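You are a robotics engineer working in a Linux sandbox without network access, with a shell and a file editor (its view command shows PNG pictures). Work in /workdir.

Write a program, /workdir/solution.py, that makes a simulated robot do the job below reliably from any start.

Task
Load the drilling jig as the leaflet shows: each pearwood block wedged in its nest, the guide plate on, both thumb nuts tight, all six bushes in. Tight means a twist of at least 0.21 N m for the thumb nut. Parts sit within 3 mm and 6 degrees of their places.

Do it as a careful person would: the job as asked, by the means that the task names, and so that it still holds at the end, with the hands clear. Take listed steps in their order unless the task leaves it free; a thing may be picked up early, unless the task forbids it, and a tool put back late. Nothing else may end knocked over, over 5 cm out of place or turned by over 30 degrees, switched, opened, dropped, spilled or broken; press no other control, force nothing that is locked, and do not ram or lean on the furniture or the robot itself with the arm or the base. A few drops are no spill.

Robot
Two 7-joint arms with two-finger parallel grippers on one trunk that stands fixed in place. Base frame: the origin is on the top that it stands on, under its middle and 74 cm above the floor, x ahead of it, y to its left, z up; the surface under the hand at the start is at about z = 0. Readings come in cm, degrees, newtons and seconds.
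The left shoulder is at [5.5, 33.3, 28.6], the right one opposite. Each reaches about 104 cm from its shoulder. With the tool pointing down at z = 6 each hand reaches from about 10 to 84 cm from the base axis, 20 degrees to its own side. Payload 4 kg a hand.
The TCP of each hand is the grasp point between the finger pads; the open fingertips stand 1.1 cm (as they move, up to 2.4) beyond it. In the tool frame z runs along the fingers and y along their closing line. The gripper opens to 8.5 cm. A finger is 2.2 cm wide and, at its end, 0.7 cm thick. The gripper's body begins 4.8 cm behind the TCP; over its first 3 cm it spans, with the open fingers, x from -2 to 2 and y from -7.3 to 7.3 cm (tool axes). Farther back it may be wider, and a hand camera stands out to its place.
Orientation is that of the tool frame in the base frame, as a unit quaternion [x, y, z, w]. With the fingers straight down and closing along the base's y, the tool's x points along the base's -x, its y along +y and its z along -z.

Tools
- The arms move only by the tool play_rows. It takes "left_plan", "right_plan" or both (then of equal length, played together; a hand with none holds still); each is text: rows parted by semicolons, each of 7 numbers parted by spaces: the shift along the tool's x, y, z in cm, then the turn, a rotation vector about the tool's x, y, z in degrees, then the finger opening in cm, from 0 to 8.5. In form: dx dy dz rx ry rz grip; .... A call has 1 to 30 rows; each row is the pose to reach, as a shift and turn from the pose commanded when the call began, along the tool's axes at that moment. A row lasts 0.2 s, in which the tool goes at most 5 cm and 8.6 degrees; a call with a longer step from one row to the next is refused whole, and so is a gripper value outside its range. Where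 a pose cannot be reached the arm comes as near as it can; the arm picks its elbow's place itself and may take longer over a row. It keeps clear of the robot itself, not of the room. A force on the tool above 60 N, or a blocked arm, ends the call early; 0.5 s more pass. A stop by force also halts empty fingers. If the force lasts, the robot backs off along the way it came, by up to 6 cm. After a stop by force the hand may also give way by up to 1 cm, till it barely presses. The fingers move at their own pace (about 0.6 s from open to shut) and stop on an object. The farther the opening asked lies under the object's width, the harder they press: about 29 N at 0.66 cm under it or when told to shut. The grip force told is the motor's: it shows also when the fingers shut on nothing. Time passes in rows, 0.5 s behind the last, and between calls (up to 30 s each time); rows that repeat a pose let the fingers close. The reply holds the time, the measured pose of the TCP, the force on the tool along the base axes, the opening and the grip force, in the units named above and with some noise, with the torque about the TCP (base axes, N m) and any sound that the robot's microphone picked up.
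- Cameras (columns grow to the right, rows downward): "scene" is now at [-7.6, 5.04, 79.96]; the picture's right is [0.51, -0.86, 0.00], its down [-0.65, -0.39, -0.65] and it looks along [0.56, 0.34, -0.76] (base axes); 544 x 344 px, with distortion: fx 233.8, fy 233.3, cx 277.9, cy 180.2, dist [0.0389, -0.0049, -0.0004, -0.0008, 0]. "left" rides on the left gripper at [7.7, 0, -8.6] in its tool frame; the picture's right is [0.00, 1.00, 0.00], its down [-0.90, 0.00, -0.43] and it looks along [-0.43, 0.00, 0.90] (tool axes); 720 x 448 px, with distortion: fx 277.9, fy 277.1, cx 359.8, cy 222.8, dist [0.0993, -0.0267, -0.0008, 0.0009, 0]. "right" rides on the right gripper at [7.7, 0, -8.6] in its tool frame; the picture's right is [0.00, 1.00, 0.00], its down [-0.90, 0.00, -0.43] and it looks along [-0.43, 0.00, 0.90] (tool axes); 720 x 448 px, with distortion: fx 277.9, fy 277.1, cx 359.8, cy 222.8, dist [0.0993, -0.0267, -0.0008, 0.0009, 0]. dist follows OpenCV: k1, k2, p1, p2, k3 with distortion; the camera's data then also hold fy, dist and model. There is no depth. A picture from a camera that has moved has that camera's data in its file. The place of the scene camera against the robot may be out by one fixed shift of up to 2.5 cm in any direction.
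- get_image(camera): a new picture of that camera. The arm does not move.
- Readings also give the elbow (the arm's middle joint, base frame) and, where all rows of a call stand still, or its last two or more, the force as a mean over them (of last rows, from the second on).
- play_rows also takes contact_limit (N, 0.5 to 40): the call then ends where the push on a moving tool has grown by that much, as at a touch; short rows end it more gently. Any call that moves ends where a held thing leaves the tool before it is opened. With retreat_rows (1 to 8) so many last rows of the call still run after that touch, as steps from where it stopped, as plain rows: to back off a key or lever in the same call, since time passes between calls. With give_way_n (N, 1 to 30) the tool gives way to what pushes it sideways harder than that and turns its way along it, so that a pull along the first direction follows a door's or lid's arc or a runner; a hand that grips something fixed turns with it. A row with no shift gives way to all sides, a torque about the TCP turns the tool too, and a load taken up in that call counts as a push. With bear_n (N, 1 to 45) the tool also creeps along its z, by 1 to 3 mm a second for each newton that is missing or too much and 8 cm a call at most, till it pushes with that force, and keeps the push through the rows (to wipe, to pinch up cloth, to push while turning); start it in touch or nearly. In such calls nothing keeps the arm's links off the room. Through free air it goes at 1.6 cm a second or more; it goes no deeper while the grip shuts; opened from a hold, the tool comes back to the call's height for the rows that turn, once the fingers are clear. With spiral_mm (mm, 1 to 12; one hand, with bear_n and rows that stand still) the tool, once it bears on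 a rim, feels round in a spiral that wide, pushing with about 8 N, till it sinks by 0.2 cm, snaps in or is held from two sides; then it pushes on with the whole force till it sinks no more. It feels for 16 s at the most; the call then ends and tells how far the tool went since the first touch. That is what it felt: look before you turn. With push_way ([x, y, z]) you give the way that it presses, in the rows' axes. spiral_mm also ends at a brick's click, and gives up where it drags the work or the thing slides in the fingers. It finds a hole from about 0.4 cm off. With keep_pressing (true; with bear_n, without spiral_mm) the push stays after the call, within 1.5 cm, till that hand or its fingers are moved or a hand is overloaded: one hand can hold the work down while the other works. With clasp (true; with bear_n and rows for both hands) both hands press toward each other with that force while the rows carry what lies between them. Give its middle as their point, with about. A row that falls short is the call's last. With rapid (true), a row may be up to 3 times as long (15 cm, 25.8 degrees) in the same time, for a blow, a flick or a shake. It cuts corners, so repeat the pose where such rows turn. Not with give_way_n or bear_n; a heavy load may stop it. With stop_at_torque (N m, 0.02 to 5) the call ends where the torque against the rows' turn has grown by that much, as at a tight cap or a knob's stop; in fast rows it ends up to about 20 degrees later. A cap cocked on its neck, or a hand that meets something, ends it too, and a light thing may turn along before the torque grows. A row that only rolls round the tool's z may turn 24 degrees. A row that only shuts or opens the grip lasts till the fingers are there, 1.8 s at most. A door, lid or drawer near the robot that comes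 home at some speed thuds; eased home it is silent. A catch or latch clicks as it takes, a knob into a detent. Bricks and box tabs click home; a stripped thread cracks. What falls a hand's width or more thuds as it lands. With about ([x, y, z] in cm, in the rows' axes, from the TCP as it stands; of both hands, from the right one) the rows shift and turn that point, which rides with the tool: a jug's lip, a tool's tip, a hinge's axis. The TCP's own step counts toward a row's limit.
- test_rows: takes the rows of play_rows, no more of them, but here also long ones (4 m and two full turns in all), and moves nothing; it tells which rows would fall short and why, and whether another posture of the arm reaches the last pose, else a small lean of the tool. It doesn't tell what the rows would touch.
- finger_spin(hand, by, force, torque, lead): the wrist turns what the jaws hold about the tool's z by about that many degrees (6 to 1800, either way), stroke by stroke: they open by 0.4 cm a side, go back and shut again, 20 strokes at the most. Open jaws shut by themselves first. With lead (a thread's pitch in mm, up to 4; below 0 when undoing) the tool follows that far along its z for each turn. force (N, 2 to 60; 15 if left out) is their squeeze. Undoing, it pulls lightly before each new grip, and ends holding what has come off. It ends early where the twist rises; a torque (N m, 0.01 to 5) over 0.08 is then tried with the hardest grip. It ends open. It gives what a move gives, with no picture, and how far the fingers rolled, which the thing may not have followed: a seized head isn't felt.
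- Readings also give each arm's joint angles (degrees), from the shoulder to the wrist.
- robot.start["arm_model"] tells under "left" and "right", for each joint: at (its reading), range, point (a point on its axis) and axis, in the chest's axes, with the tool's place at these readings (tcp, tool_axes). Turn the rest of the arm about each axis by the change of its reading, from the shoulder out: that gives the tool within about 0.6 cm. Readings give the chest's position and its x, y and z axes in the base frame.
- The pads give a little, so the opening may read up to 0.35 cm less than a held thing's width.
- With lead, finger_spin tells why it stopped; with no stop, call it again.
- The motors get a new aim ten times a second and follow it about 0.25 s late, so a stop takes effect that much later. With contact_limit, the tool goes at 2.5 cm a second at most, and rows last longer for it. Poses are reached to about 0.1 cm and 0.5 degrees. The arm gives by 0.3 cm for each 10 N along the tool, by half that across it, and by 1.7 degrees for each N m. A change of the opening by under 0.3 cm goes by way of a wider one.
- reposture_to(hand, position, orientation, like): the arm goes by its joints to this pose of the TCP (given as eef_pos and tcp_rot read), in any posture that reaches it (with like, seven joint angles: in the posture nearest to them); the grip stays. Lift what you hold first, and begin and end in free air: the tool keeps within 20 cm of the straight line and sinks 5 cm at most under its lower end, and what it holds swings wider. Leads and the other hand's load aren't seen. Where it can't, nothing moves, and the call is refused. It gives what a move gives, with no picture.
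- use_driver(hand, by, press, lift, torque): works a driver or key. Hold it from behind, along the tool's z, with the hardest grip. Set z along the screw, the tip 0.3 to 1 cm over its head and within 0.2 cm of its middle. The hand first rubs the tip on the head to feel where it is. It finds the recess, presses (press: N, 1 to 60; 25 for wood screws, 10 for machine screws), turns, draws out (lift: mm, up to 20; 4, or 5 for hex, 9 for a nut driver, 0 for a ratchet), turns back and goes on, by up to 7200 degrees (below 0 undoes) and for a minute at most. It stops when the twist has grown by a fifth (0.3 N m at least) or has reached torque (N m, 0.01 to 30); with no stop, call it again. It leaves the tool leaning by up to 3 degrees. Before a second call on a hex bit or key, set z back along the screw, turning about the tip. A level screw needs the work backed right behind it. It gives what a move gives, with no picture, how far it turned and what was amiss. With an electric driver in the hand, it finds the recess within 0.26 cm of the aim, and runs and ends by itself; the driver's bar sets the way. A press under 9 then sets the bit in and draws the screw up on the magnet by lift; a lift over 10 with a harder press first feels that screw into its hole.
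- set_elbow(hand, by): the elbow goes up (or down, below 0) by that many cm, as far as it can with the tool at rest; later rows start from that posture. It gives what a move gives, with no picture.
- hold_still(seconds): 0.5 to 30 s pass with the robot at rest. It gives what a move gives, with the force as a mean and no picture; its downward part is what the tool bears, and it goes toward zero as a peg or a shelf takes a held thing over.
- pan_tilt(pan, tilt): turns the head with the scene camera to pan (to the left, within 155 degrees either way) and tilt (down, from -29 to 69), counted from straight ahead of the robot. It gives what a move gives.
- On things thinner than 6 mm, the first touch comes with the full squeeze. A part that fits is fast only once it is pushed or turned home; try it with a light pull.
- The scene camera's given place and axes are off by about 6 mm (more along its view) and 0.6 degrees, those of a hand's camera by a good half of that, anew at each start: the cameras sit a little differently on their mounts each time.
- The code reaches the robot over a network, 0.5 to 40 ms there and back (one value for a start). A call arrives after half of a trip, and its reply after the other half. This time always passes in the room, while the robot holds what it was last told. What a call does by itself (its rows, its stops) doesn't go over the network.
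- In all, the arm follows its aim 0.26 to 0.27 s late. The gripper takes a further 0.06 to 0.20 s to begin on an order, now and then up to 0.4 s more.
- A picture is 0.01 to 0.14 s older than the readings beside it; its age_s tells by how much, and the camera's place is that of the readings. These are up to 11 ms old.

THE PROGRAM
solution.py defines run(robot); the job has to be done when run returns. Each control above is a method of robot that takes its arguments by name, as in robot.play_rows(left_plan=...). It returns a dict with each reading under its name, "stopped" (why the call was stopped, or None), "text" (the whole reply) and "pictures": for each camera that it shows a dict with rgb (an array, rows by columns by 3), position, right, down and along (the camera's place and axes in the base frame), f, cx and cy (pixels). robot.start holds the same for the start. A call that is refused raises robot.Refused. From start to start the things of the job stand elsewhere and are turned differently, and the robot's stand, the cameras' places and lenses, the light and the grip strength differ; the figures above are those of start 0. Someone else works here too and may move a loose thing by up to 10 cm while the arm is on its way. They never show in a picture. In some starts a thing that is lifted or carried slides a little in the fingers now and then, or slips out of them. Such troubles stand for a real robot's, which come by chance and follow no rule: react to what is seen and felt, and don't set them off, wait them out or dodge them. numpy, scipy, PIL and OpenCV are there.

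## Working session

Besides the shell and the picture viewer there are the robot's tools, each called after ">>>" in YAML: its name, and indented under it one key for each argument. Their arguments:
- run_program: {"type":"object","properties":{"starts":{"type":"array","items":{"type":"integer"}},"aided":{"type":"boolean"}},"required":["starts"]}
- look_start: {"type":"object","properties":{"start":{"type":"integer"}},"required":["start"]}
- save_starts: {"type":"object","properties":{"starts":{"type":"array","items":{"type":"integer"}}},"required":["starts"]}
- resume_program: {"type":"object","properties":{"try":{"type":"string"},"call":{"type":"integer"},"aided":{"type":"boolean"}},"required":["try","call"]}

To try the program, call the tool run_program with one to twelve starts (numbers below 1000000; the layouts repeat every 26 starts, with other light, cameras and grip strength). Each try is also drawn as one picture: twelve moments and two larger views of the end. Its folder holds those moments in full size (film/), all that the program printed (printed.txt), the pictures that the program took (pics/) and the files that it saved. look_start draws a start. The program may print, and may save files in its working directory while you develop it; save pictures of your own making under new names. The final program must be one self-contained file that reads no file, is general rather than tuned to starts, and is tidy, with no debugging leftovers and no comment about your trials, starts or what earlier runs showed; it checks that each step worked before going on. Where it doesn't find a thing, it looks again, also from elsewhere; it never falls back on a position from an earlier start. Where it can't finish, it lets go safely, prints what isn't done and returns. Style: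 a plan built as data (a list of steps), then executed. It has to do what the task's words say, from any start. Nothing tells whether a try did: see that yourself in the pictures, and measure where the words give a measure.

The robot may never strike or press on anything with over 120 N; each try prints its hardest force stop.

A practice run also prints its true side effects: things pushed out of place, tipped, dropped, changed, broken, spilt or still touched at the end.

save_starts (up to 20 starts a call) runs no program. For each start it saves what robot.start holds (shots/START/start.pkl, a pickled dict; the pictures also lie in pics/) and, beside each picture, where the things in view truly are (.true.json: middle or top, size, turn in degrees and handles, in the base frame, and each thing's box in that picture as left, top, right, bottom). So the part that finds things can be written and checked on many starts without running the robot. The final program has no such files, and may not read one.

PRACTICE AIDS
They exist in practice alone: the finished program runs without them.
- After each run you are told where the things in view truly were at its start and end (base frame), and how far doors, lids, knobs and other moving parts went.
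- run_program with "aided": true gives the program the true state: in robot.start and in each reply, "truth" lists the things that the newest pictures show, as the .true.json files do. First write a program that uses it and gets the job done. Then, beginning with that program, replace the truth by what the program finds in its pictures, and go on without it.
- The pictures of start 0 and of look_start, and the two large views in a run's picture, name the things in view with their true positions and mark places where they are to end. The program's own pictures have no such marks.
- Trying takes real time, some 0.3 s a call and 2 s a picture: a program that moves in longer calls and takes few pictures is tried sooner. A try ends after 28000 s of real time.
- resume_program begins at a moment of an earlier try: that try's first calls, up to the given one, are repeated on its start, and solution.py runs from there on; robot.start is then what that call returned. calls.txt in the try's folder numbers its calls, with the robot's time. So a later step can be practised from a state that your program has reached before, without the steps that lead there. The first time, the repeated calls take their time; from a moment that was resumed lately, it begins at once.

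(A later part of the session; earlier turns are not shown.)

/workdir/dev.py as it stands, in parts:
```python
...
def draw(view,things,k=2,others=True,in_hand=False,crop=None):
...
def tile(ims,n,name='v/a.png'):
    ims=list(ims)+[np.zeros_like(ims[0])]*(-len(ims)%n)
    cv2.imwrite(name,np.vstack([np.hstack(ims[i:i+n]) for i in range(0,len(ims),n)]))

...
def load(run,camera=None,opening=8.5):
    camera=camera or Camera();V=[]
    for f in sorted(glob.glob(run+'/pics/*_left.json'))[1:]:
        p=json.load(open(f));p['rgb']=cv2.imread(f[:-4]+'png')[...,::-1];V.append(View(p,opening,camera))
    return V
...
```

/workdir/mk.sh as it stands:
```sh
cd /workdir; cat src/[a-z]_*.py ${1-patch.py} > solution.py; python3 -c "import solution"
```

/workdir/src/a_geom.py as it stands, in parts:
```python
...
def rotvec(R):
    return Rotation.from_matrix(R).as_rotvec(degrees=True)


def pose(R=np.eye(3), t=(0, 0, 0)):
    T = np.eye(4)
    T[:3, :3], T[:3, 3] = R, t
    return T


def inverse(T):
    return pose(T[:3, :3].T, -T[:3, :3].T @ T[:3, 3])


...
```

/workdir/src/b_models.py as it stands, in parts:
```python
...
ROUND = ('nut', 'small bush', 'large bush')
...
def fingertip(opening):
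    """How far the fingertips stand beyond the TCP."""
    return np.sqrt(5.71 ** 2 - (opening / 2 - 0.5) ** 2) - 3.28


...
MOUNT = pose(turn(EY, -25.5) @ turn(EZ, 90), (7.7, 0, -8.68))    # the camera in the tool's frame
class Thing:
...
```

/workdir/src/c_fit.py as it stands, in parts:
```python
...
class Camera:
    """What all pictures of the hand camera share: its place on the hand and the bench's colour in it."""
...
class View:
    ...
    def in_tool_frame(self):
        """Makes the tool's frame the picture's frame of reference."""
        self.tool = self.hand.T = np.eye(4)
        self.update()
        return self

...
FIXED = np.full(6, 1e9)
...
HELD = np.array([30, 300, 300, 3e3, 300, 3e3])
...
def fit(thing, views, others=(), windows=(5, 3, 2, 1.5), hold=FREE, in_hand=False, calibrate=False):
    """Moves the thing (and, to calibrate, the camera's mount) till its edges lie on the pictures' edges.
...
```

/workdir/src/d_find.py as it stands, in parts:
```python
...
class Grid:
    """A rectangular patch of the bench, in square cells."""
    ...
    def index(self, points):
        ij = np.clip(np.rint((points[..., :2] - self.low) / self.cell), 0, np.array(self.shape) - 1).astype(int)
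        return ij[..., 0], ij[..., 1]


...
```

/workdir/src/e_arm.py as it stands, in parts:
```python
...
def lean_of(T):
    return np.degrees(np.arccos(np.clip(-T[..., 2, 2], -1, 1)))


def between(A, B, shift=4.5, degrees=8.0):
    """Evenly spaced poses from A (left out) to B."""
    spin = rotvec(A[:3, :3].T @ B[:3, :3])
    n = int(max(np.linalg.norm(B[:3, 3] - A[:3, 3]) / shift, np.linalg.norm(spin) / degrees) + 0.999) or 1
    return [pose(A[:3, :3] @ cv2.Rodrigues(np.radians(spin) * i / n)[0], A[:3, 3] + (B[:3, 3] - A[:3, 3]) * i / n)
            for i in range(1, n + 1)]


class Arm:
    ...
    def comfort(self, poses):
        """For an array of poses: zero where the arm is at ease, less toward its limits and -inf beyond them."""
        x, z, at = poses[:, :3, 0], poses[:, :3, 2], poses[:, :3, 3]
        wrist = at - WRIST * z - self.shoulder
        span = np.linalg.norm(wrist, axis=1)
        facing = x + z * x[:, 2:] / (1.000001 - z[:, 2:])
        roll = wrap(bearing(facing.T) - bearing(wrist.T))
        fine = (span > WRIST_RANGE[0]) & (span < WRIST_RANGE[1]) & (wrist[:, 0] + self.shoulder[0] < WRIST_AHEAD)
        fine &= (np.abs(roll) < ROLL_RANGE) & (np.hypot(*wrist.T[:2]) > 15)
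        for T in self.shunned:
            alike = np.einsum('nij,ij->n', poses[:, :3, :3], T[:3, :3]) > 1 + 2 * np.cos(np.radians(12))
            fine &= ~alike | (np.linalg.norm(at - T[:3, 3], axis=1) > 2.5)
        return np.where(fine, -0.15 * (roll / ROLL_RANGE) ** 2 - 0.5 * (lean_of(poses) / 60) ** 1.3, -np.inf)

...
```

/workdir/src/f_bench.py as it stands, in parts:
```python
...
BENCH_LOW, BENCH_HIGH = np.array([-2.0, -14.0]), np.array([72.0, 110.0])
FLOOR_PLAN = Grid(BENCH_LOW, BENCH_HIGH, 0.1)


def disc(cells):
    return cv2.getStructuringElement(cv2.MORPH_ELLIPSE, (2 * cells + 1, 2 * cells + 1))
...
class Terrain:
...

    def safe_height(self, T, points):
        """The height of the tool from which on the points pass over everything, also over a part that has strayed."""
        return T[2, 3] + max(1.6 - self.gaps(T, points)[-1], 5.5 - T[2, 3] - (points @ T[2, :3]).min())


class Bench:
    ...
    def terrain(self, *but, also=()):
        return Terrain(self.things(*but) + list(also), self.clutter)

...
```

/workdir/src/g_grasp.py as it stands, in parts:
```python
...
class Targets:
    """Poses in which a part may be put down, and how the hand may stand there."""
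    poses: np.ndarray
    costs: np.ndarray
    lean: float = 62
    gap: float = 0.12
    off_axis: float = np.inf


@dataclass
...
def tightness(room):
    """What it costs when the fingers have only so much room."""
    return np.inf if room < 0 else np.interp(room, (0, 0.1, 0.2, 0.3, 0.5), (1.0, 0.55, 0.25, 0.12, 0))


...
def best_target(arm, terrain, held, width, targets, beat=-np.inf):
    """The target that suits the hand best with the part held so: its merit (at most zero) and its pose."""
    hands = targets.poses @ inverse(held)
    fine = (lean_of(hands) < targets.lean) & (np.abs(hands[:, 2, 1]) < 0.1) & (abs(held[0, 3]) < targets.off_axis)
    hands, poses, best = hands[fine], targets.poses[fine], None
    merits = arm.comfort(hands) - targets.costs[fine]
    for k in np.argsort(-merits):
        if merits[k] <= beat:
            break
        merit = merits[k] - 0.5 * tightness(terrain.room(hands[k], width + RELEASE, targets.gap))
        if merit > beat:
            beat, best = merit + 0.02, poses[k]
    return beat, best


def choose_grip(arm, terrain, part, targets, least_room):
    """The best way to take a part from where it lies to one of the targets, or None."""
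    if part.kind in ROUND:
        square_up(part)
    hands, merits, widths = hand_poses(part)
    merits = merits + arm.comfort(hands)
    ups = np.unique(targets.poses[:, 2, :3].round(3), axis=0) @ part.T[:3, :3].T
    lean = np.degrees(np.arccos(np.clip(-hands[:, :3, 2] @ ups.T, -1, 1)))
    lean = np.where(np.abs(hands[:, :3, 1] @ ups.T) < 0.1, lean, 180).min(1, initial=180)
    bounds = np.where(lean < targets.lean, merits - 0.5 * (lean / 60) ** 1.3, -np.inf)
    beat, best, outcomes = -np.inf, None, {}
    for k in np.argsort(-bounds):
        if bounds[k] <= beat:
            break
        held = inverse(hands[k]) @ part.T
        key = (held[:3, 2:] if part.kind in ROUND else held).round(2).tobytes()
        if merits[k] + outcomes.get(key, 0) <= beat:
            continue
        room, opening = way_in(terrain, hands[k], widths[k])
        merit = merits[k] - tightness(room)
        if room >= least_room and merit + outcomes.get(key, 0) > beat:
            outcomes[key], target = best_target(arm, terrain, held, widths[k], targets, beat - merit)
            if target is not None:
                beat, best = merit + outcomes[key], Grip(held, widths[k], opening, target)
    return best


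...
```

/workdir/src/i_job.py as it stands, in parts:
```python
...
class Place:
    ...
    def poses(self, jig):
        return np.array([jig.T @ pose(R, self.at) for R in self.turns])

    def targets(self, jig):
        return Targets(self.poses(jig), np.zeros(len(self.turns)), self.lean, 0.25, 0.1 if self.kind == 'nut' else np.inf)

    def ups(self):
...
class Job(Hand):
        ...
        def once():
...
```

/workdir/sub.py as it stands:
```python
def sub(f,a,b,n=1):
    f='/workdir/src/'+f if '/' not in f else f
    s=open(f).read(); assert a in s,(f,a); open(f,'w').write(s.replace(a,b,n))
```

```bash
cd /workdir; python3 - <<'E'
from sub import sub
sub('e_arm.py','''def between(''','''def lean_cost(lean):
    return 0.35 * lean / 60 + 0.4 * (lean / 60) ** 4


def between(''')
sub('e_arm.py',"- 0.5 * (lean_of(poses) / 60) ** 1.3, -np.inf)","- lean_cost(lean_of(poses)), -np.inf)")
sub('f_bench.py','''    def safe_height(''','''    def tip_room(self, poses, widths):
        """The same for the fingertips alone, in many poses at once."""
        tips = np.array([(x, side, side * y, z) for x, y, z in TIP_POINTS for side in (-1, 1)])
        local = np.stack(np.broadcast_arrays(tips[:, 0], tips[:, 1] * widths[:, None] / 2 + tips[:, 2],
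                                             tips[:, 3] + fingertip(widths)[:, None]), 2)
        placed = local @ poses[:, :3, :3].transpose(0, 2, 1) + poses[:, None, :3, 3]
        gaps = (placed[..., 2:].astype(np.float32) - self.heights[FLOOR_PLAN.index(placed)]).min(1)
        return np.r_[-1, self.MARGINS][np.sum(gaps >= 0.12, axis=1)]

    def safe_height(''')
sub('f_bench.py','''FLOOR_PLAN = Grid(BENCH_LOW, BENCH_HIGH, 0.1)
''','''FLOOR_PLAN = Grid(BENCH_LOW, BENCH_HIGH, 0.1)
TIP_POINTS = [(x, y, z) for y, z, xs in ((0, 0, (-1.1, 0, 1.1)), (0.9, 0, (-1.1, 0, 1.1)), (1.5, -0.55, (-0.8, 0.8)))
              for x in xs]
''')
sub('g_grasp.py','''    return np.inf if room < 0 else np.interp(room, (0, 0.1, 0.2, 0.3, 0.5), (1.0, 0.55, 0.25, 0.12, 0))''','''    return np.where(room < 0, np.inf, np.interp(room, (0, 0.1, 0.2, 0.3, 0.5), (1.0, 0.55, 0.25, 0.12, 0)))''')
sub('g_grasp.py','''    bounds = np.where(lean < targets.lean, merits - 0.5 * (lean / 60) ** 1.3, -np.inf)
    beat, best, outcomes = -np.inf, None, {}
    for k in np.argsort(-bounds):
        if bounds[k] <= beat:
            break
''','''    keep = np.isfinite(merits) & (lean < targets.lean)
    hands, merits, widths, lean = hands[keep], merits[keep], widths[keep], lean[keep]
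    room = terrain.tip_room(hands, widths)
    bounds = np.where(room >= least_room, merits - lean_cost(lean) - tightness(room), -np.inf)
    beat, best, outcomes = -np.inf, None, {}
    for k in np.argsort(-bounds):
        if bounds[k] <= beat + 0.04:
            break
''')
sub('g_grasp.py','''    off_axis: float = np.inf
''','''    off_axis: float = np.inf
    across: tuple = (0, 0, 0)    # the direction along which the fingers had best close, as long as that is worth
''')
sub('g_grasp.py','''    merits = arm.comfort(hands) - targets.costs[fine]
''','''    merits = arm.comfort(hands) - targets.costs[fine]
    merits += np.abs(hands[:, :3, 1] @ targets.across) - np.linalg.norm(targets.across)
''')
sub('i_job.py','''        return Targets(self.poses(jig), np.zeros(len(self.turns)), self.lean, 0.25, 0.1 if self.kind == 'nut' else np.inf)''','''        return Targets(self.poses(jig), np.zeros(len(self.turns)), self.lean, 0.25,
                       off_axis=0.1 if self.kind == 'nut' else np.inf, across=jig.T[:3, 1] * 0.3 * (self.kind == 'block'))''')
sub('g_grasp.py',"key = (held[:3, 2:] if part.kind in ROUND else held).round(2).tobytes()","key = ((held[:3, 2:] if part.kind in ROUND else held).round(2) + 0.0).tobytes()")
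E
sh mk.sh; python3 t9.py 0 8 11 19 24
```

```text
== 0
block 1 [27.5 86.3  2.3] t90 opt 0 0.2 lean 0>0 w 2.6 3.8 [0.   0.   3.46] face 0 room 1.0 [33.2 64.5  3.4] 0.3s
block 2 [39.  98.8  1.3] t0 opt 0 0.2 lean 20>20 w 4.5 5.7 [-0.3   0.    2.54] face 0 room 0.1 [33.2 59.2  4.4] 0.9s
block 3 [42.3 68.5  1.3] t0 opt 0 0.2 lean 0>0 w 4.5 5.7 [0.   0.   2.32] face 0 room 0.3 [33.2 52.8  4.4] 0.1s
block 4 [20.4 76.3  2.3] t90 opt 0 0.2 lean 0>0 w 4.5 5.7 [ 0.   -0.    3.09] face 90 room 1.0 [33.2 47.5  3.4] 1.3s
wedge 1 [36.7 75.   2. ] t0 opt 0 0.2 lean 0>0 w 2.4 3.6 [0.6  0.   3.22] face 0 room 0.1 [30.4 64.5  3.2] 2.8s
wedge 2 [37.9 83.9  2. ] t0 opt 0 0.2 lean 0>0 w 1.0 2.2 [-0.   -0.    3.42] face 90 room 2.0 [30.4 59.2  5.1] 0.3s
wedge 3 [26.  66.1  1. ] t81 opt 1 0.2 lean 41>40 w 2.4 3.1 [-0.9  0.   1.7] face 90 room -1.0 [13.5 74.   2. ] 0.3s
wedge 4 [26.  71.9  0.5] t90 opt 1 0.2 lean 30>60 w 2.4 3.6 [0.9  0.   2.19] face 30 room -1.0 [13.5 74.5  2. ] 0.1s
guide plate [22.2 56.   1.7] t0 opt 0 0.2 lean 0>0 w 3.8 5.0 [0.   0.   1.59] face 90 room 0.5 [33.9 56.   6.5] 0.1s
thumb nut 1 [26.3 29.1  2.6] t0 opt 1 0.2 lean 10>10 w 2.8 4.0 [0.   0.   1.97] face -0 room -1.0 [47.  25.   0.8] 0.2s
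thumb nut 2 [26.1 34.2  2.6] t0 opt 1 0.2 lean 10>10 w 2.8 4.0 [0.   0.   1.97] face -0 room -1.0 [46.  33.   0.8] 0.2s
small bush 1 [47.  50.3  1.1] t0 opt 0 0.2 lean 0>0 w 1.6 2.8 [-0.   -0.    2.69] face 45 room 2.0 [33.9 60.5  7.1] 1.0s
small bush 2 [36.5 24.9  1.1] t0 opt 0 0.2 lean 0>0 w 1.6 2.8 [-0.6   0.    2.69] face 90 room 0.3 [33.9 58.   7.1] 0.6s
small bush 3 [16.4 35.4  1.1] t0 opt 1 0.2 lean 30>30 w 1.6 2.8 [ 0.3  -0.    2.25] face 75 room 1.0 [46.  33.   1.1] 0.2s
small bush 4 [25.  51.3  1.1] t180 opt 2 0.2 lean 50>40 w 1.6 2.8 [-0.3   0.    1.97] face 75 room -1.0 [15.5 73.5  1.4] 0.7s
large bush 1 [41.8 49.4  1.1] t0 opt 0 0.2 lean 0>0 w 3.0 4.2 [-0.   -0.    2.46] face 45 room 0.5 [33.9 64.5  7.1] 0.4s
large bush 2 [46.5 54.9  1.1] t0 opt 0 0.2 lean 0>0 w 3.0 4.2 [0.   0.   2.46] face 45 room 0.5 [33.9 47.5  7.1] 0.4s
== 8
block 2 [36.4 95.6  1.3] t0 opt 0 0.2 lean 10>10 w 4.5 5.7 [-0.3   0.    2.38] face 0 room 0.1 [33.  49.3  4.4] 0.6s
guide plate [22.  46.   1.7] t0 opt 0 0.2 lean 20>20 w 3.8 5.0 [ 0.3  -0.    1.41] face 90 room 0.3 [33.7 46.1  6.5] 0.1s
small bush 1 [18.2 21.6  1.1] t0 opt 1 0.2 lean 20>20 w 1.6 2.8 [0.3  0.   2.18] face -30 room 2.0 [46.  20.   1.1] 0.2s
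small bush 2 [22.9 27.1  1.1] t0 opt 1 0.2 lean 30>30 w 1.6 2.8 [0.9 0.  2.1] face -60 room 2.0 [46.  20.   1.1] 0.2s
small bush 4 [31.8 32.5  2. ] NONE 1.2s
== 11
wedge 2 [43.2 93.3  2. ] t0 opt 0 0.2 lean 10>10 w 2.4 3.6 [-0.3   0.    3.12] face -0 room 0.3 [30.3 59.   5.1] 0.3s
wedge 4 [25.9 57.5  0.8] t84 opt 2 0.2 lean 8>0 w 2.4 3.6 [ 0.   -0.    2.03] face 90 room -1.0 [13.5 74.5  0.5] 0.2s
thumb nut 1 [26.5 29.5  2.6] t0 opt 1 0.2 lean 10>10 w 2.8 4.0 [0.   0.   1.97] face -15 room -1.0 [46.  23.5  0.8] 0.2s
small bush 2 [26.5 41.   1.1] t0 opt 0 0.2 lean 10>10 w 1.6 2.8 [ 0.6  -0.    2.68] face 60 room 0.5 [33.8 57.8  7.1] 0.4s
large bush 2 [13.  22.3  1.1] t0 opt 1 0.2 lean 30>30 w 3.0 4.2 [0.3  0.   2.17] face -60 room 1.0 [42.5 15.   1.1] 0.2s
== 19
wedge 1 [36.2 72.6  2. ] t0 opt 0 0.2 lean 0>0 w 2.4 3.6 [0.   0.   3.22] face 0 room 0.0 [30.3 54.5  3.2] 4.0s
wedge 4 [31.3 66.2  0.5] t90 opt 1 0.2 lean 40>50 w 2.4 3.6 [0.3  0.   2.57] face 0 room 2.0 [29.  69.5  2. ] 0.1s
guide plate [22.1 46.   1.7] t0 opt 0 0.2 lean 20>20 w 3.8 5.0 [0.3  0.   1.41] face 90 room 0.3 [33.8 46.   6.5] 0.1s
thumb nut 1 [26.6 21.1  2.6] t0 opt 1 0.2 lean 10>10 w 2.8 4.0 [0.   0.   1.97] face -30 room -1.0 [43.5 10.   0.8] 0.2s
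thumb nut 2 [33.5  3.1  1.4] t90 opt 2 0.2 lean 0>0 w 2.8 4.0 [-0.6   0.    1.86] face -30 room 2.0 [43.5 10.   1.4] 0.1s
small bush 1 [10.5 47.2  1.1] t0 opt 1 0.2 lean 20>20 w 1.6 2.8 [ 0.3  -0.    2.18] face 75 room 2.0 [18.5 73.   1.1] 0.2s
small bush 3 [32.  33.7  1.9] NONE 0.8s
small bush 4 [22.2 14.   0.7] t91 opt 2 0.1 lean 9>10 w 1.6 2.8 [ 0.6  -0.    1.93] face -30 room 2.0 [43.5 10.5  0.8] 0.1s
large bush 1 [16.9 21.3  1.4] t0 opt 1 0.2 lean 20>20 w 3.0 4.2 [ 0.3 -0.   2.1] face -30 room 2.0 [46.  19.   1.1] 0.2s
== 24
wedge 3 [ 6.7 47.7  2. ] t0 opt 0 0.2 lean 30>30 w 2.4 3.6 [1.2  0.   1.83] face 0 room 0.2 [30.4 42.7  5.1] 0.3s
wedge 4 [34.7 69.2  2. ] t0 opt 0 0.2 lean 0>0 w 2.4 3.6 [ 0.   -0.    3.22] face 0 room 0.0 [30.4 37.4  3.2] 3.0s
guide plate [22.2 45.9  1.7] t0 opt 0 0.2 lean 20>20 w 3.8 5.0 [0.3  0.   1.56] face 90 room 0.3 [33.8 45.9  6.5] 0.1s
thumb nut 1 [23.7 22.9  2.6] t0 opt 1 0.2 lean 10>10 w 2.8 4.0 [-0.   -0.    1.97] face -30 room -1.0 [43.5 10.5  0.8] 0.3s
small bush 4 [38.6 35.6  0.8] t90 opt 1 0.2 lean 30>60 w 1.6 2.8 [0.   0.   2.46] face 90 room -1.0 [44.  35.5  1.1] 0.1s
large bush 1 [14.5 20.2  1.1] t0 opt 1 0.2 lean 20>20 w 3.0 4.2 [0.3 0.  2.1] face -30 room 2.0 [43.5 10.5  1.1] 0.3s
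```

>>> run_program:
  starts: [8]
  aided: true

```text
start 8: the program ran to its end; ended at 1211 s after 989 calls; force stops 0; side effects: none; picture: runs/011_start8/film.png
truly, at the start (base frame, cm): pearwood block middle [11.4, 63.7, 2.3], turned -21.0 degrees; locking wedge middle [40.0, 86.8, 2.0], turned 1.0 degrees; pearwood block middle [7.1, 70.6, 1.3], turned 50.0 degrees; locking wedge middle [29.0, 68.5, 2.0], turned 77.0 degrees; pearwood block middle [36.5, 95.5, 1.3], turned -89.0 degrees; locking wedge middle [20.8, 74.6, 2.0], turned -108.0 degrees; pearwood block middle [24.2, 68.1, 2.3], turned -60.0 degrees; locking wedge middle [44.8, 57.9, 2.0], turned -82.0 degrees; guide plate middle [22.1, 46.0, 1.7], turned -90.0 degrees; small drill bush middle [23.0, 27.0, 1.1], turned 148.0 degrees; small drill bush middle [31.9, 32.4, 1.9], turned -164.0 degrees; small drill bush middle [18.3, 21.5, 1.1], turned -30.0 degrees; small drill bush middle [44.0, 50.2, 1.1], turned 106.0 degrees; large drill bush middle [43.2, 35.1, 1.1], turned 56.0 degrees; large drill bush middle [44.4, 28.5, 1.1], turned 132.0 degrees; thumb nut middle [31.4, 23.6, 2.1], turned -104.0 degrees
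truly, at the end (base frame, cm): pearwood block middle [33.0, 54.5, 3.5], turned -61.0 degrees; locking wedge middle [30.3, 49.2, 5.1], turned 90.0 degrees; pearwood block middle [33.1, 49.2, 4.4], turned 0.0 degrees; locking wedge middle [30.3, 54.4, 3.2], turned 90.0 degrees; pearwood block middle [33.0, 42.8, 4.4], turned 180.0 degrees; locking wedge middle [30.3, 42.8, 5.1], turned -90.0 degrees; pearwood block middle [33.0, 37.5, 3.5], turned -96.0 degrees; locking wedge middle [44.1, 58.1, 2.0], turned -59.0 degrees; guide plate middle [22.1, 46.0, 1.7], turned -90.0 degrees; small drill bush middle [23.0, 27.0, 1.1], turned 148.0 degrees; small drill bush middle [46.1, 20.1, 1.1], turned -165.0 degrees; small drill bush middle [18.3, 21.5, 1.1], turned -30.0 degrees; small drill bush middle [44.0, 50.2, 1.1], turned 106.0 degrees; large drill bush middle [43.2, 35.1, 1.1], turned 56.0 degrees; large drill bush middle [44.4, 28.5, 1.1], turned 132.0 degrees; thumb nut middle [31.4, 23.6, 2.1], turned -104.0 degrees
wedge 1: the wedge has slid in the fingers
wedge 1: the wedge has slid in the fingers
wedge 2: the wedge is not between the fingers as it should be
wedge 3: the wedge is not between the fingers as it should be
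wedge 4: the wedge has slid in the fingers
wedge 4: the wedge has slid in the fingers
wedge 4: the wedge has slid in the fingers
wedge 4: the wedge has slid in the fingers
wedge 4: the wedge has slid in the fingers
wedge 4: the wedge has slid in the fingers
wedge 4: the wedge has slid in the fingers
wedge 4: the wedge has slid in the fingers
wedge 4: the wedge has slid in the fingers
wedge 4: the wedge has slid in the fingers
Stopped: wedge 4 would not go. Not done: wedge 4, guide plate, thumb nut 1, thumb nut 2, small bush 1, small bush 2, small bush 3, small bush 4, large bush 1, large bush 2
calls 989 pics 169 clock 1211 real 1370
```

```bash
cd /workdir; head -130 runs/011_start8/log.txt | cut -c1-170; ls runs/011_start8 runs/011_start8/pics | head -20
```

```text
c75 p31 t114 r153 mount [0.08, -0.01, -0.39] [0.23, -0.03, -0.16] jig [33.7, 46.06, -0.0] -0.02
c75 p31 t114 r153   jig [33.7, 46.1, -0.0] t0 0.68
c75 p31 t114 r153   leaflet [51.6, 51.4, 0.0] t0 0.4
c75 p31 t114 r153   nut board [29.5, 21.0, 0.0] t0 0.69
c75 p31 t114 r153   slot board [26.5, 83.9, 0.0] t0 0.51
c75 p31 t114 r153   stand [22.1, 46.0, 1.7] t0 0.0
c75 p31 t114 r153   plate [22.1, 46.0, 1.7] t0 0.67
c75 p31 t114 r153   block [36.5, 95.6, 1.3] t0 0.65
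c75 p31 t114 r153   block [11.3, 63.8, 2.3] t90 0.61
c75 p31 t114 r153   block [7.0, 70.7, 1.3] t0 0.6
c75 p31 t114 r153   block [24.1, 68.1, 2.3] t90 0.49
c75 p31 t114 r153   wedge [20.7, 74.7, 2.0] t0 0.56
c75 p31 t114 r153   wedge [28.9, 68.6, 2.0] t0 0.52
c75 p31 t114 r153   wedge [44.8, 58.0, 2.0] t0 0.5
c75 p31 t114 r153   wedge [39.9, 86.8, 2.0] t0 0.49
c75 p31 t114 r153   nut [36.9, 17.1, 2.9] t18 0.56
c75 p31 t114 r153   nut [31.4, 23.6, 2.1] t0 0.52
c75 p31 t114 r153   large bush [43.2, 35.2, 1.1] t0 0.49
c75 p31 t114 r153   large bush [44.4, 28.5, 1.1] t0 0.46
c75 p31 t114 r153   small bush [23.0, 27.1, 1.1] t0 0.54
c75 p31 t114 r153   small bush [31.9, 32.5, 2.0] t3 0.54
c75 p31 t114 r153   small bush [18.2, 21.6, 1.1] t0 0.47
c75 p31 t114 r153   small bush [44.0, 50.3, 1.1] t0 0.44
c81 p33 t135 r168 inspect small bush 2 [31.85, 32.45, 2.03] 0.51 err [-0.05, 0.05, 0.13] tilt 2/0
c83 p33 t135 r170 grip small bush lean 2>0 w 1.6 2.3 held [0.9, 0.0, 2.54] to [46.0, 20.0, 1.1]
c99 p34 t153 r190 picked 1.55
c103 p35 t160 r201 load [0.0, 0.0, 0.0] [0.0, 0.0, 0.0] err [-0.01, 0.06, 0.12] tilt 0/2
c108 p35 t167 r207 == block 1
c116 p37 t180 r222 inspect block 2 [11.34, 63.79, 2.25] 0.51 err [-0.06, 0.09, -0.05] tilt 90/90
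c118 p37 t180 r223 grip block lean 0>0 w 2.6 3.8 held [0.0, 0.0, 3.46] to [33.0, 54.6, 3.4]
c131 p38 t192 r235 picked 2.59
c135 p39 t201 r250 load [0.0, 0.0, 0.0] [0.0, 0.0, 0.0] err [-0.06, 0.02, -0.02] tilt 90/90
c135 p39 t201 r250 lower to [32.64, 54.56, 6.92]
c142 p39 t208 r259   touch [32.57, 54.6, 6.92]
c143 p39 t209 r261   press 5 {} [32.58, 54.6, 6.91] [-1.2, -0.6, 5.4] 
c157 p41 t225 r279 sits True 0.69 157 [0.0, -0.04, 0.12] err [-0.08, 0.11, 0.07] tilt 91/90
c157 p41 t225 r279 == block 2
c165 p43 t236 r293 inspect block 2 [7.06, 70.72, 1.3] 0.51 err [-0.04, 0.12, 0.0] tilt 0/0
c167 p43 t236 r294 grip block lean 0>0 w 4.5 5.7 held [-0.0, 0.0, 2.32] to [33.0, 49.3, 4.4]
c181 p44 t250 r308 picked 4.47
c185 p45 t256 r317 load [0.0, 0.0, 0.0] [0.0, 0.0, 0.0] err [-0.13, 0.13, -0.01] tilt 0/1
c185 p45 t256 r317 lower to [32.53, 49.26, 6.72]
c192 p45 t263 r325   touch [32.51, 49.23, 6.73]
c193 p45 t264 r326   press 5 {} [32.54, 49.24, 6.71] [-0.3, 0.1, 2.5] 
c204 p47 t277 r341 sits True 0.78 151 [-0.03, -0.02, 0.06] err [-0.01, 0.04, 0.06] tilt 0/0
c204 p47 t277 r341 == block 3
c211 p49 t287 r352 inspect block 2 [36.42, 95.57, 1.3] 0.56 err [-0.08, 0.07, 0.0] tilt 0/0
c213 p49 t287 r353 grip block lean 10>10 w 4.5 5.7 held [-1.2, 0.0, 2.23] to [33.0, 42.9, 4.4]
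c229 p50 t305 r369 picked 4.49
c233 p51 t311 r377 load [0.0, 0.0, 0.0] [0.0, 0.0, 0.0] err [-0.09, 0.03, -0.09] tilt 0/0
c233 p51 t311 r377 lower to [33.37, 42.86, 6.91]
c240 p51 t317 r383   touch [33.35, 42.83, 7.94]
c241 p51 t320 r386   press 6 {'spiral_mm': 3} [33.37, 42.89, 6.88] [-0.7, 1.4, 1.2] ): it sank and bears again, or is held from two sides; the comm
c241 p51 t320 r386   touch [33.37, 42.89, 6.88]
c242 p51 t321 r388   press 5 {} [33.37, 42.89, 6.87] [0.0, -0.7, 2.9] 
c253 p53 t334 r401 sits True 0.76 150 [-0.07, 0.03, 0.05] err [-0.05, 0.09, 0.05] tilt 1/0
c253 p53 t334 r401 == block 4
c260 p55 t344 r414 inspect block 2 [24.15, 68.14, 2.25] 0.52 err [-0.05, 0.04, -0.05] tilt 90/90
c262 p55 t344 r416 grip block lean 0>0 w 2.6 3.8 held [-0.0, 0.0, 3.46] to [33.0, 37.6, 3.5]
c279 p56 t360 r430 picked 2.61
c283 p57 t369 r440 load [0.0, 0.0, 0.0] [0.0, 0.0, 0.0] err [-0.07, 0.1, -0.07] tilt 90/90
c283 p57 t369 r440 lower to [32.7, 37.56, 6.99]
c290 p57 t376 r449   touch [32.84, 37.52, 6.98]
c291 p57 t377 r451   press 5 {} [32.85, 37.53, 6.98] [-0.6, -0.2, 2.6] 
c306 p59 t393 r465 sits True 0.72 157 [0.01, -0.04, 0.1] err [0.03, 0.01, 0.05] tilt 90/90
c306 p59 t393 r465 == wedge 1
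c312 p61 t402 r474 inspect wedge 2 [28.99, 68.55, 2.0] 0.51 err [-0.01, 0.05, 0.0] tilt 0/0
c314 p61 t402 r481 grip wedge lean 0>0 w 2.4 3.6 held [0.6, 0.0, 3.22] to [30.2, 54.6, 3.2]
c328 p62 t420 r494 picked 2.4
c332 p63 t424 r501 load [0.0, 0.0, 0.0] [0.0, 0.0, 0.0] err [-0.02, 0.09, -0.07] tilt 0/1
c332 p63 t424 r501 put aside
c334 p64 t425 r504 load [0.0, 0.0, 0.0] [0.0, 0.0, 0.0] err [-0.01, 0.09, -0.05] tilt 0/1
c337 p65 t430 r511 load [0.0, 0.0, 0.0] [0.0, 0.0, 0.0] err [-0.02, 0.08, 0.0] tilt 0/1
c349 p67 t445 r528 inspect wedge 2 [27.01, 69.49, 2.0] 0.49 err [-0.09, 0.09, -0.0] tilt 0/0
c351 p67 t445 r537 grip wedge lean 0>0 w 2.4 3.6 held [0.6, 0.0, 3.22] to [30.2, 54.6, 3.2]
c368 p68 t467 r552 picked 2.41
c372 p69 t471 r558 load [0.0, 0.0, 0.0] [0.0, 0.0, 0.0] err [-0.11, 0.05, -0.04] tilt 0/0
c372 p69 t471 r558 put aside
c374 p70 t472 r560 load [0.0, 0.0, 0.0] [0.0, 0.0, 0.0] err [-0.13, 0.09, -0.03] tilt 0/0
c377 p71 t478 r568 load [0.0, 0.0, 0.0] [0.0, 0.0, 0.0] err [-0.04, 0.0, 0.03] tilt 0/0
c389 p73 t492 r584 inspect wedge 2 [27.05, 69.5, 2.0] 0.48 err [-0.05, 0.1, -0.0] tilt 0/0
c391 p73 t492 r593 grip wedge lean 0>0 w 2.4 3.6 held [0.6, -0.0, 3.22] to [30.2, 54.6, 3.2]
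c397 p74 t505 r602 picked 2.41
c401 p75 t509 r609 load [0.0, 0.0, 0.0] [0.0, 0.0, 0.0] err [-0.13, 0.07, -0.05] tilt 0/1
c401 p75 t509 r609 lower to [29.65, 54.56, 6.43]
c408 p75 t519 r620   touch [29.64, 54.52, 6.44]
c409 p75 t520 r622   press 22 {} [29.65, 54.52, 6.41] [-4.0, -2.8, 20.8] 
c423 p77 t536 r639 sits True 0.76 115 [-0.02, -0.06, 0.03] err [-0.08, 0.09, 0.03] tilt 1/0
c423 p77 t536 r639 == wedge 2
c429 p79 t544 r648 inspect wedge 2 [39.96, 86.85, 2.0] 0.48 err [-0.04, 0.05, 0.0] tilt 0/0
c431 p79 t544 r649 grip wedge lean 0>0 w 1.0 2.2 held [0.0, 0.0, 3.42] to [30.2, 49.3, 5.1]
c443 p80 t555 r660 picked 1.02
c445 p80 t560 r666   ! go the wedge is not between the fingers as it should be
c446 p80 t561 r667 search wedge [38.11965106 64.90037191 11.74904182]
c467 p87 t587 r703 inspect wedge 2 [39.56, 73.11, 2.0] 0.57 err [-0.04, 0.11, 0.0] tilt 0/0
c467 p87 t587 r703 found [39.56, 73.11, 2.0]
c473 p89 t594 r712 inspect wedge 2 [39.58, 73.08, 2.0] 0.53 err [-0.02, 0.08, 0.0] tilt 0/0
c475 p89 t594 r713 grip wedge lean 0>0 w 1.0 2.2 held [0.0, 0.0, 3.42] to [30.2, 49.3, 5.1]
c489 p90 t608 r726 picked 0.98
c493 p91 t614 r733 load [0.0, 0.0, 0.0] [0.0, 0.0, 0.0] err [-0.12, 0.06, -0.11] tilt 0/0
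c493 p91 t614 r733 lower to [30.24, 49.22, 8.53]
c500 p91 t622 r741   touch [30.19, 49.24, 8.44]
c501 p91 t623 r742   press 22 {} [30.2, 49.26, 8.42] [-3.7, -1.6, 21.5] 
c511 p93 t634 r751 sits True 0.69 187 [0.03, -0.01, 0.05] err [-0.03, 0.04, 0.05] tilt 2/0
c511 p93 t634 r751 == wedge 3
c518 p95 t644 r760 inspect wedge 2 [20.69, 74.71, 2.0] 0.51 err [-0.11, 0.11, 0.0] tilt 0/0
c520 p95 t644 r761 grip wedge lean 0>0 w 1.0 2.2 held [0.0, 0.0, 3.42] to [30.2, 42.9, 5.1]
c537 p96 t661 r773 picked 0.98
c538 p96 t662 r774   ! go the wedge is not between the fingers as it should be
c539 p96 t664 r775 search wedge [20.71173185 74.66988325 10.70989971]
c560 p103 t689 r804 inspect wedge 2 [20.93, 74.59, 2.0] 0.55 err [-0.07, 0.09, 0.0] tilt 0/0
c560 p103 t689 r804 found [20.93, 74.59, 2.0]
c566 p105 t696 r811 inspect wedge 2 [20.94, 74.57, 2.0] 0.57 err [-0.06, 0.07, 0.0] tilt 0/0
c568 p105 t696 r812 grip wedge lean 0>0 w 1.0 2.2 held [0.0, 0.0, 3.42] to [30.2, 42.9, 5.1]
c581 p106 t710 r824 picked 1.0
c585 p107 t716 r832 load [0.0, 0.0, 0.0] [0.0, 0.0, 0.0] err [-0.03, -0.1, 0.24] tilt 0/0
c585 p107 t716 r832 lower to [30.24, 42.94, 8.62]
c592 p107 t724 r840   touch [30.21, 42.94, 8.92]
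c593 p107 t732 r849   press 6 {'spiral_mm': 3} [29.94, 42.75, 8.93] [-0.6, 0.5, 0.5] ): it sank and bears again, or is held from two sides; the comm
c593 p107 t732 r849   touch [29.94, 42.75, 8.93]
c594 p107 t733 r851   press 22 {} [30.08, 42.76, 8.89] [-2.1, -2.6, 21.9] 
c604 p109 t744 r862 sits True 0.65 168 [0.02, -0.03, 0.02] err [-0.04, 0.03, 0.02] tilt 1/0
c604 p109 t744 r862 == wedge 4
c611 p111 t752 r871 inspect wedge 2 [44.77, 57.95, 2.0] 0.52 err [-0.03, 0.05, -0.0] tilt 0/0
c613 p111 t752 r881 grip wedge lean 0>0 w 2.4 3.6 held [0.0, 0.0, 3.22] to [30.2, 37.6, 3.2]
c630 p112 t776 r896 picked 2.37
c634 p113 t781 r904 load [0.0, 0.0, 0.0] [0.0, 0.0, 0.0] err [-0.05, 0.1, -0.04] tilt 0/1
c634 p113 t781 r904 put aside
c636 p114 t783 r907 load [0.0, 0.0, 0.0] [0.0, 0.0, 0.0] err [-0.08, 0.07, -0.04] tilt 0/1
c640 p115 t790 r916 load [0.0, 0.0, 0.0] [0.0, 0.0, 0.0] err [-0.05, 0.13, -0.02] tilt 0/1
runs/011_start8:
calls.txt
film
film.png
log.txt
pics
printed.txt
rec.pkl
solution.py

runs/011_start8/pics:
000_left.json
000_left.png
000_right.json
000_right.png
000_scene.json
000_scene.png
004_left.json
004_left.png
006_left.json
```

```bash
cd /workdir; cat >> dev.py <<'E'

def pic(run,p,opening=8.5,error=None,bench=None):
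    f=sorted(glob.glob(run+'/pics/*_left.json'),key=lambda f:int(os.path.basename(f).split('_')[0]))[p]
    d=json.load(open(f));d['rgb']=cv2.imread(f[:-4]+'png')[...,::-1];c=Camera()
    if error is not None:c.error=error
    if bench is not None:c.bench=bench
    return View(d,opening,c)
E
cat > t10.py <<'E'
from dev import *
run=sys.argv[1];L,H,S=pickle.load(open(run+'/rec.pkl','rb'));ims=[]
sel=[int(a) for a in sys.argv[2:]]
for p,kind,h,op,err,bench in H:
    if sel and p not in sel: continue
    v=pic(run,p,op,err,bench).in_tool_frame();t=Thing(kind,h)
    s0=fit(t,[v],(),(2,),FIXED,in_hand=True)
    fit(t,[v],(),(8,6,4,3,2,1.5),HELD,in_hand=True)
    print(p,kind,'%.2f %.2f'%(s0,t.score),t.seen,(t.T-h)[:3,3].round(2),rotvec(t.T[:3,:3]@h[:3,:3].T).round(1))
    ims.append(draw(v,[Thing(kind,h)],k=2,in_hand=True,crop=(h[:3,3],190)))
tile(ims[:20],5)
E
python3 t10.py runs/011_start8 35 39 45 51 57 63 69 75 91 107 113 114 115; grep -n "stop" runs/011_start8/calls.txt | head -5; python3 - <<'E'
import pickle
L,H,S=pickle.load(open('/workdir/runs/011_start8/rec.pkl','rb'))
for i in (442,443,444,445,536,537,538,581,582,583): print(i,L[i][0],{k:v for k,v in L[i][1].items() if 'plan' not in k},L[i][2].get('left_eef_pos'),L[i][2].get('left_opening'),L[i][2].get('stopped'),[k for k in L[i][2] if not k.startswith(('left','right','chest','head'))])
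print(L[444][2]['text'])
E
```

```text
35 small bush 0.41 0.51 65 [-0.07  0.01  0.01] [ 0.9 -0.5  0. ]
39 block 0.63 0.78 89 [-0.07  0.02  0.03] [-0.   0.7 -0.1]
45 block 0.44 0.66 93 [-0.07  0.01  0.01] [-0.5  0.3 -0.1]
51 block 0.38 0.73 75 [-0.09  0.01 -0.02] [-0.1  0.7 -0.2]
57 block 0.63 0.73 89 [-0.04 -0.   -0.01] [-0.   0.4 -0.3]
63 wedge 0.55 0.67 98 [-0.14 -0.   -0.  ] [0.1 2.  0. ]
69 wedge 0.60 0.55 100 [ 0.1  -0.    0.07] [ 0.2  7.4 -0. ]
75 wedge 0.63 0.56 100 [0.08 0.01 0.04] [-0.2  5.8  0. ]
91 wedge 0.56 0.68 94 [-0.17  0.01  0.  ] [ 0.5 -1.7 -0.8]
107 wedge 0.48 0.69 90 [0.14 0.02 0.04] [ 0.5 -2.6 -0.4]
113 wedge 0.51 0.69 98 [-0.05  0.03  0.03] [-0.2 -1.2  0.1]
114 wedge 0.54 0.72 98 [-0.05  0.03  0.03] [-0.3 -1.3  0.1]
115 wedge 0.56 0.74 98 [-0.06  0.02  0.04] [-0.5 -1.  -0. ]
442 play_rows {'contact_limit': 10} [40.13, 86.83, 7.9] 1.02 None ['stopped', 'text', 'clock', 'truth', 'pictures']
443 play_rows {} [40.08, 86.64, 15.09] 1.02 None ['stopped', 'text', 'clock', 'truth', 'pictures']
444 play_rows {} [38.23, 64.89, 15.15] 0.0 stopped in row 13 (left hand): the held thing left the tool; the commanded pose is now the measured one ['stopped', 'text', 'clock', 'heard', 'stopped in row 13 (left hand)', 'truth', 'pictures']
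445 play_rows {} [38.26, 65.03, 17.68] 0.0 None ['stopped', 'text', 'clock', 'truth', 'pictures']
536 play_rows {'contact_limit': 10} [20.75, 74.59, 7.87] 0.98 None ['stopped', 'text', 'clock', 'truth', 'pictures']
537 play_rows {} [20.75, 74.55, 14.05] 0.0 None ['stopped', 'text', 'clock', 'truth', 'pictures']
538 play_rows {} [20.76, 74.62, 14.37] 0.0 stopped in row 2 (left hand): the held thing left the tool; the commanded pose is now the measured one ['stopped', 'text', 'clock', 'stopped in row 2 (left hand)', 'truth', 'pictures']
581 play_rows {} [20.96, 74.5, 14.29] 1.0 None ['stopped', 'text', 'clock', 'truth', 'pictures']
582 play_rows {} [30.36, 42.75, 14.03] 1.0 None ['stopped', 'text', 'clock', 'truth', 'pictures']
583 play_rows {'contact_limit': 8} [30.26, 42.92, 12.63] 1.0 None ['stopped', 'text', 'clock', 'truth', 'pictures']
clock: 559.5
left_eef_pos: [38.23, 64.89, 15.15]
left_tcp_rot: [0.91, 0.415, 0.001, 0.0]
left_contact_force: [1.4, 0.1, 0.1]
left_wrist_torque: [0.04, 0.04, -0.02]
left_opening: 0.0
left_gripper_force: 28.2
left_joint angles: [-39.2, 29.0, 8.3, 98.9, -5.1, 52.3, 0.5]
left_elbow: [21.5, 46.42, 65.19]
right_eef_pos: [31.81, -32.75, 34.87]
right_tcp_rot: [0.0, 1.0, 0.001, 0.0]
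right_contact_force: [-0.9, -0.5, 0.4]
right_wrist_torque: [0.04, 0.01, 0.01]
right_opening: 8.54
right_gripper_force: 0.1
right_joint angles: [27.7, -8.7, 23.1, 106.1, 3.4, 81.9, 174.6]
right_elbow: [0.69, -36.06, 70.16]
left joints allow a turn about the tool's z of: [240.0, -230.0]
chest position: [-0.01, -0.01, 28.58]
chest axes: [[1.0, 0.0, 0.0], [0.0, 1.0, 0.0], [0.0, 0.0, 1.0]]
head pan, tilt: [56.8, 52.1]
heard: thud
stopped in row 13 (left hand): the held thing left the tool; the commanded pose is now the measured one
```

View /workdir/v/a.png

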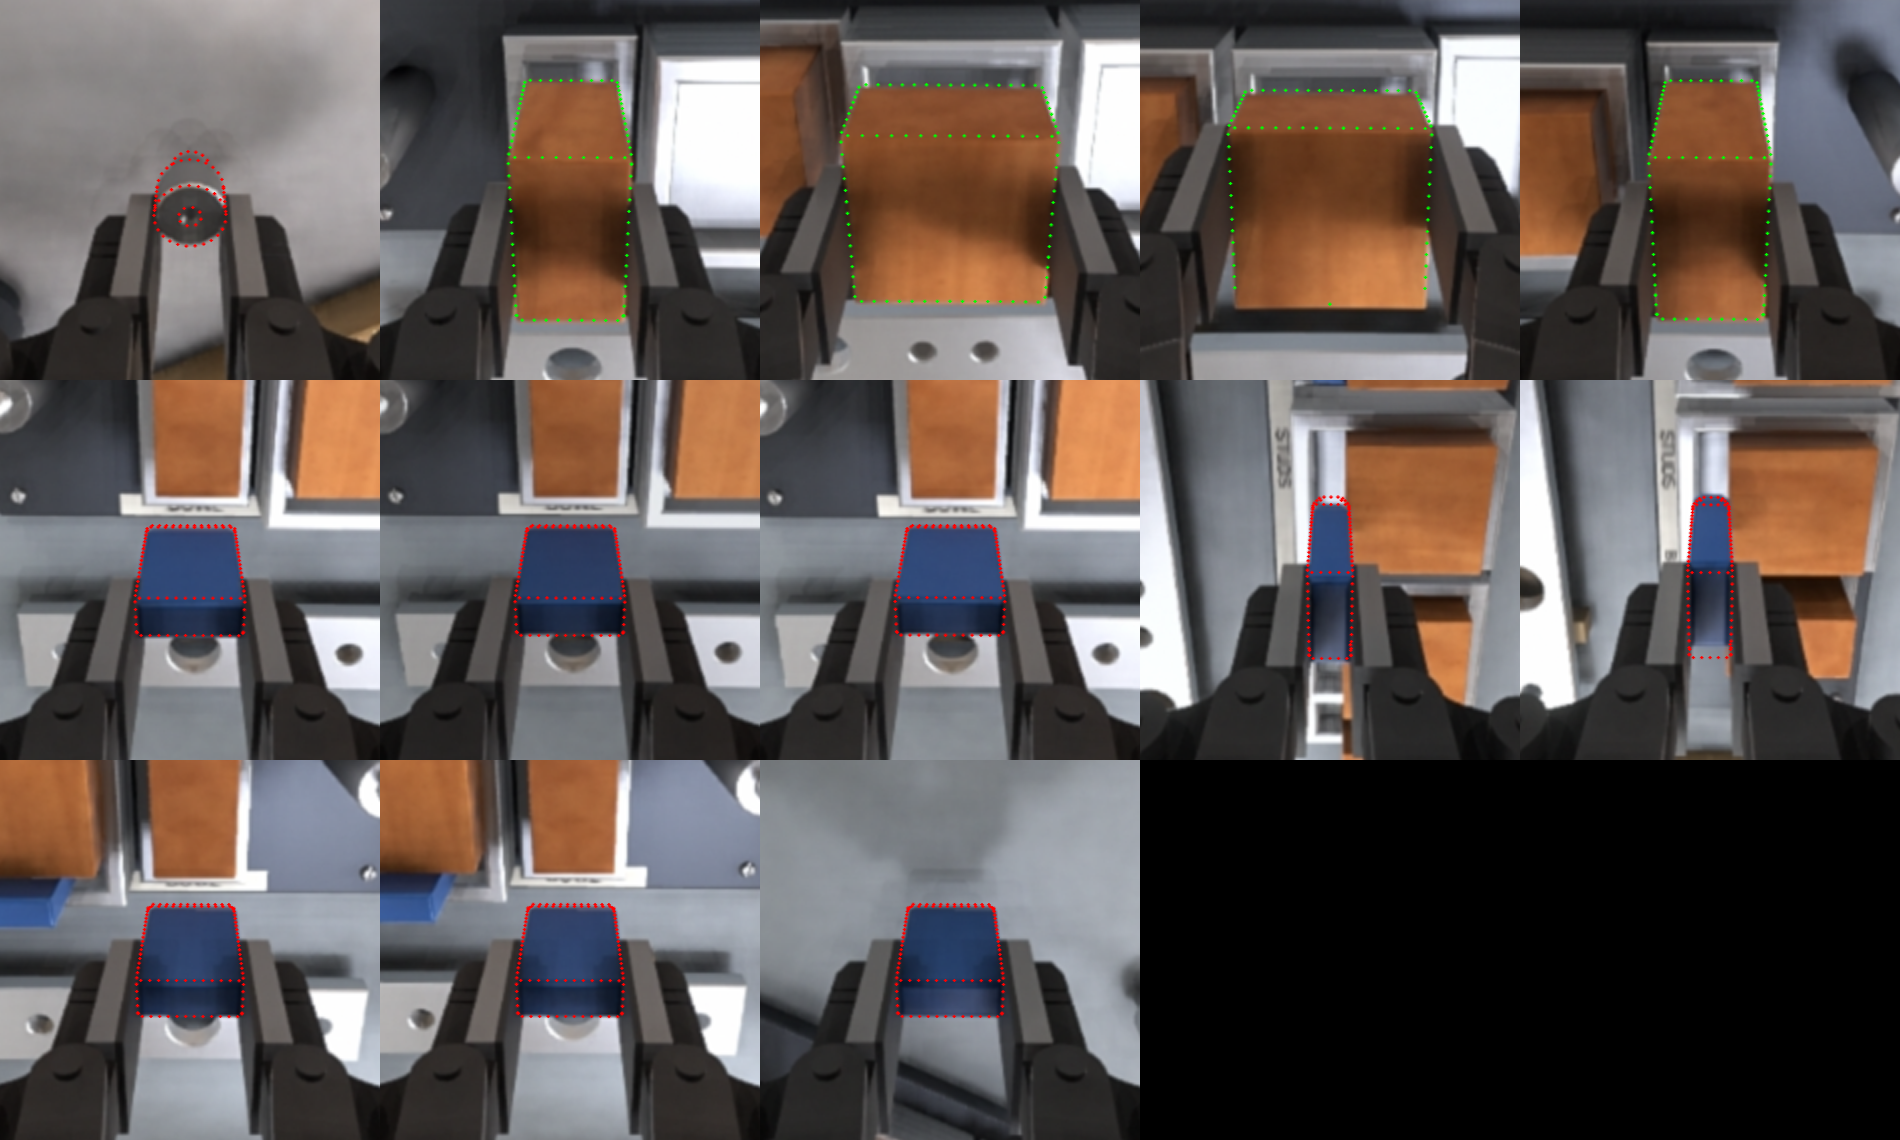

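```bash
cd /workdir; cat > t11.py <<'E'
from dev import *
for run in sys.argv[1:]:
    L,H,S=pickle.load(open(run+'/rec.pkl','rb'));A=[];b=[];dr=[]
    for i in range(1,len(L)):
        if L[i][0]=='get_image' and L[i-1][0]=='play_rows' and 'left_eef_pos' in L[i-1][2]:
            p=L[i][2]['pictures']['left'];r=L[i-1][2]
            u,_,vt=np.linalg.svd(np.array([p['right'],p['down'],p['along']],float).T);T=pose(u@vt,p['position'])@inverse(MOUNT)
            R=Rotation.from_quat(r['left_tcp_rot']).as_matrix()
            A.append(np.c_[np.eye(3),R]);b.append(T[:3,3]-r['left_eef_pos']);dr.append(rotvec(R.T@T[:3,:3]))
    x,*_=np.linalg.lstsq(np.vstack(A),np.concatenate(b),rcond=None);res=np.array(b)-np.array(A)@x
    print(x.round(3),res.std(0).round(3),np.mean(dr,0).round(3),np.std(dr,0).round(3),len(b))
    print(np.array(b)[:12].round(2).tolist())
    p=json.load(open(run+'/pics/000_left.json'));u,_,vt=np.linalg.svd(np.array([p['right'],p['down'],p['along']],float).T);print('start bias',(pose(u@vt,p['position'])@inverse(MOUNT))[:3,3]-S['left_eef_pos'])
E
python3 t11.py runs/011_start8; cat runs/011_start8/pics/004_left.json
```

```text
[-0.063  0.068  0.052 -0.015 -0.003  0.046] [0.016 0.016 0.016] [-0.002  0.014  0.037] [0.048 0.044 0.043] 169
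[[-0.07, 0.04, 0.01], [-0.06, 0.06, 0.0], [-0.05, 0.11, -0.01], [-0.06, 0.07, -0.01], [-0.1, 0.06, -0.0], [-0.06, 0.1, 0.0], [-0.07, 0.06, 0.01], [-0.07, 0.05, 0.0], [-0.07, 0.06, -0.01], [-0.06, 0.03, 0.02], [-0.09, 0.09, -0.04], [-0.05, 0.1, 0.03]]
start bias [-0.06160936  0.07083851  0.0274554 ]
{"position": [13.21, 99.41, 29.72], "right": [0.9946, -0.1039, 0.0012], "down": [-0.1032, -0.9859, 0.132], "along": [-0.0126, -0.1314, -0.9912], "f": 277.9, "cx": 359.8, "cy": 222.8, "fy": 277.1, "dist": [0.0993, -0.0267, -0.0008, 0.0009, 0], "model": "radial", "age_s": 0.039}
```

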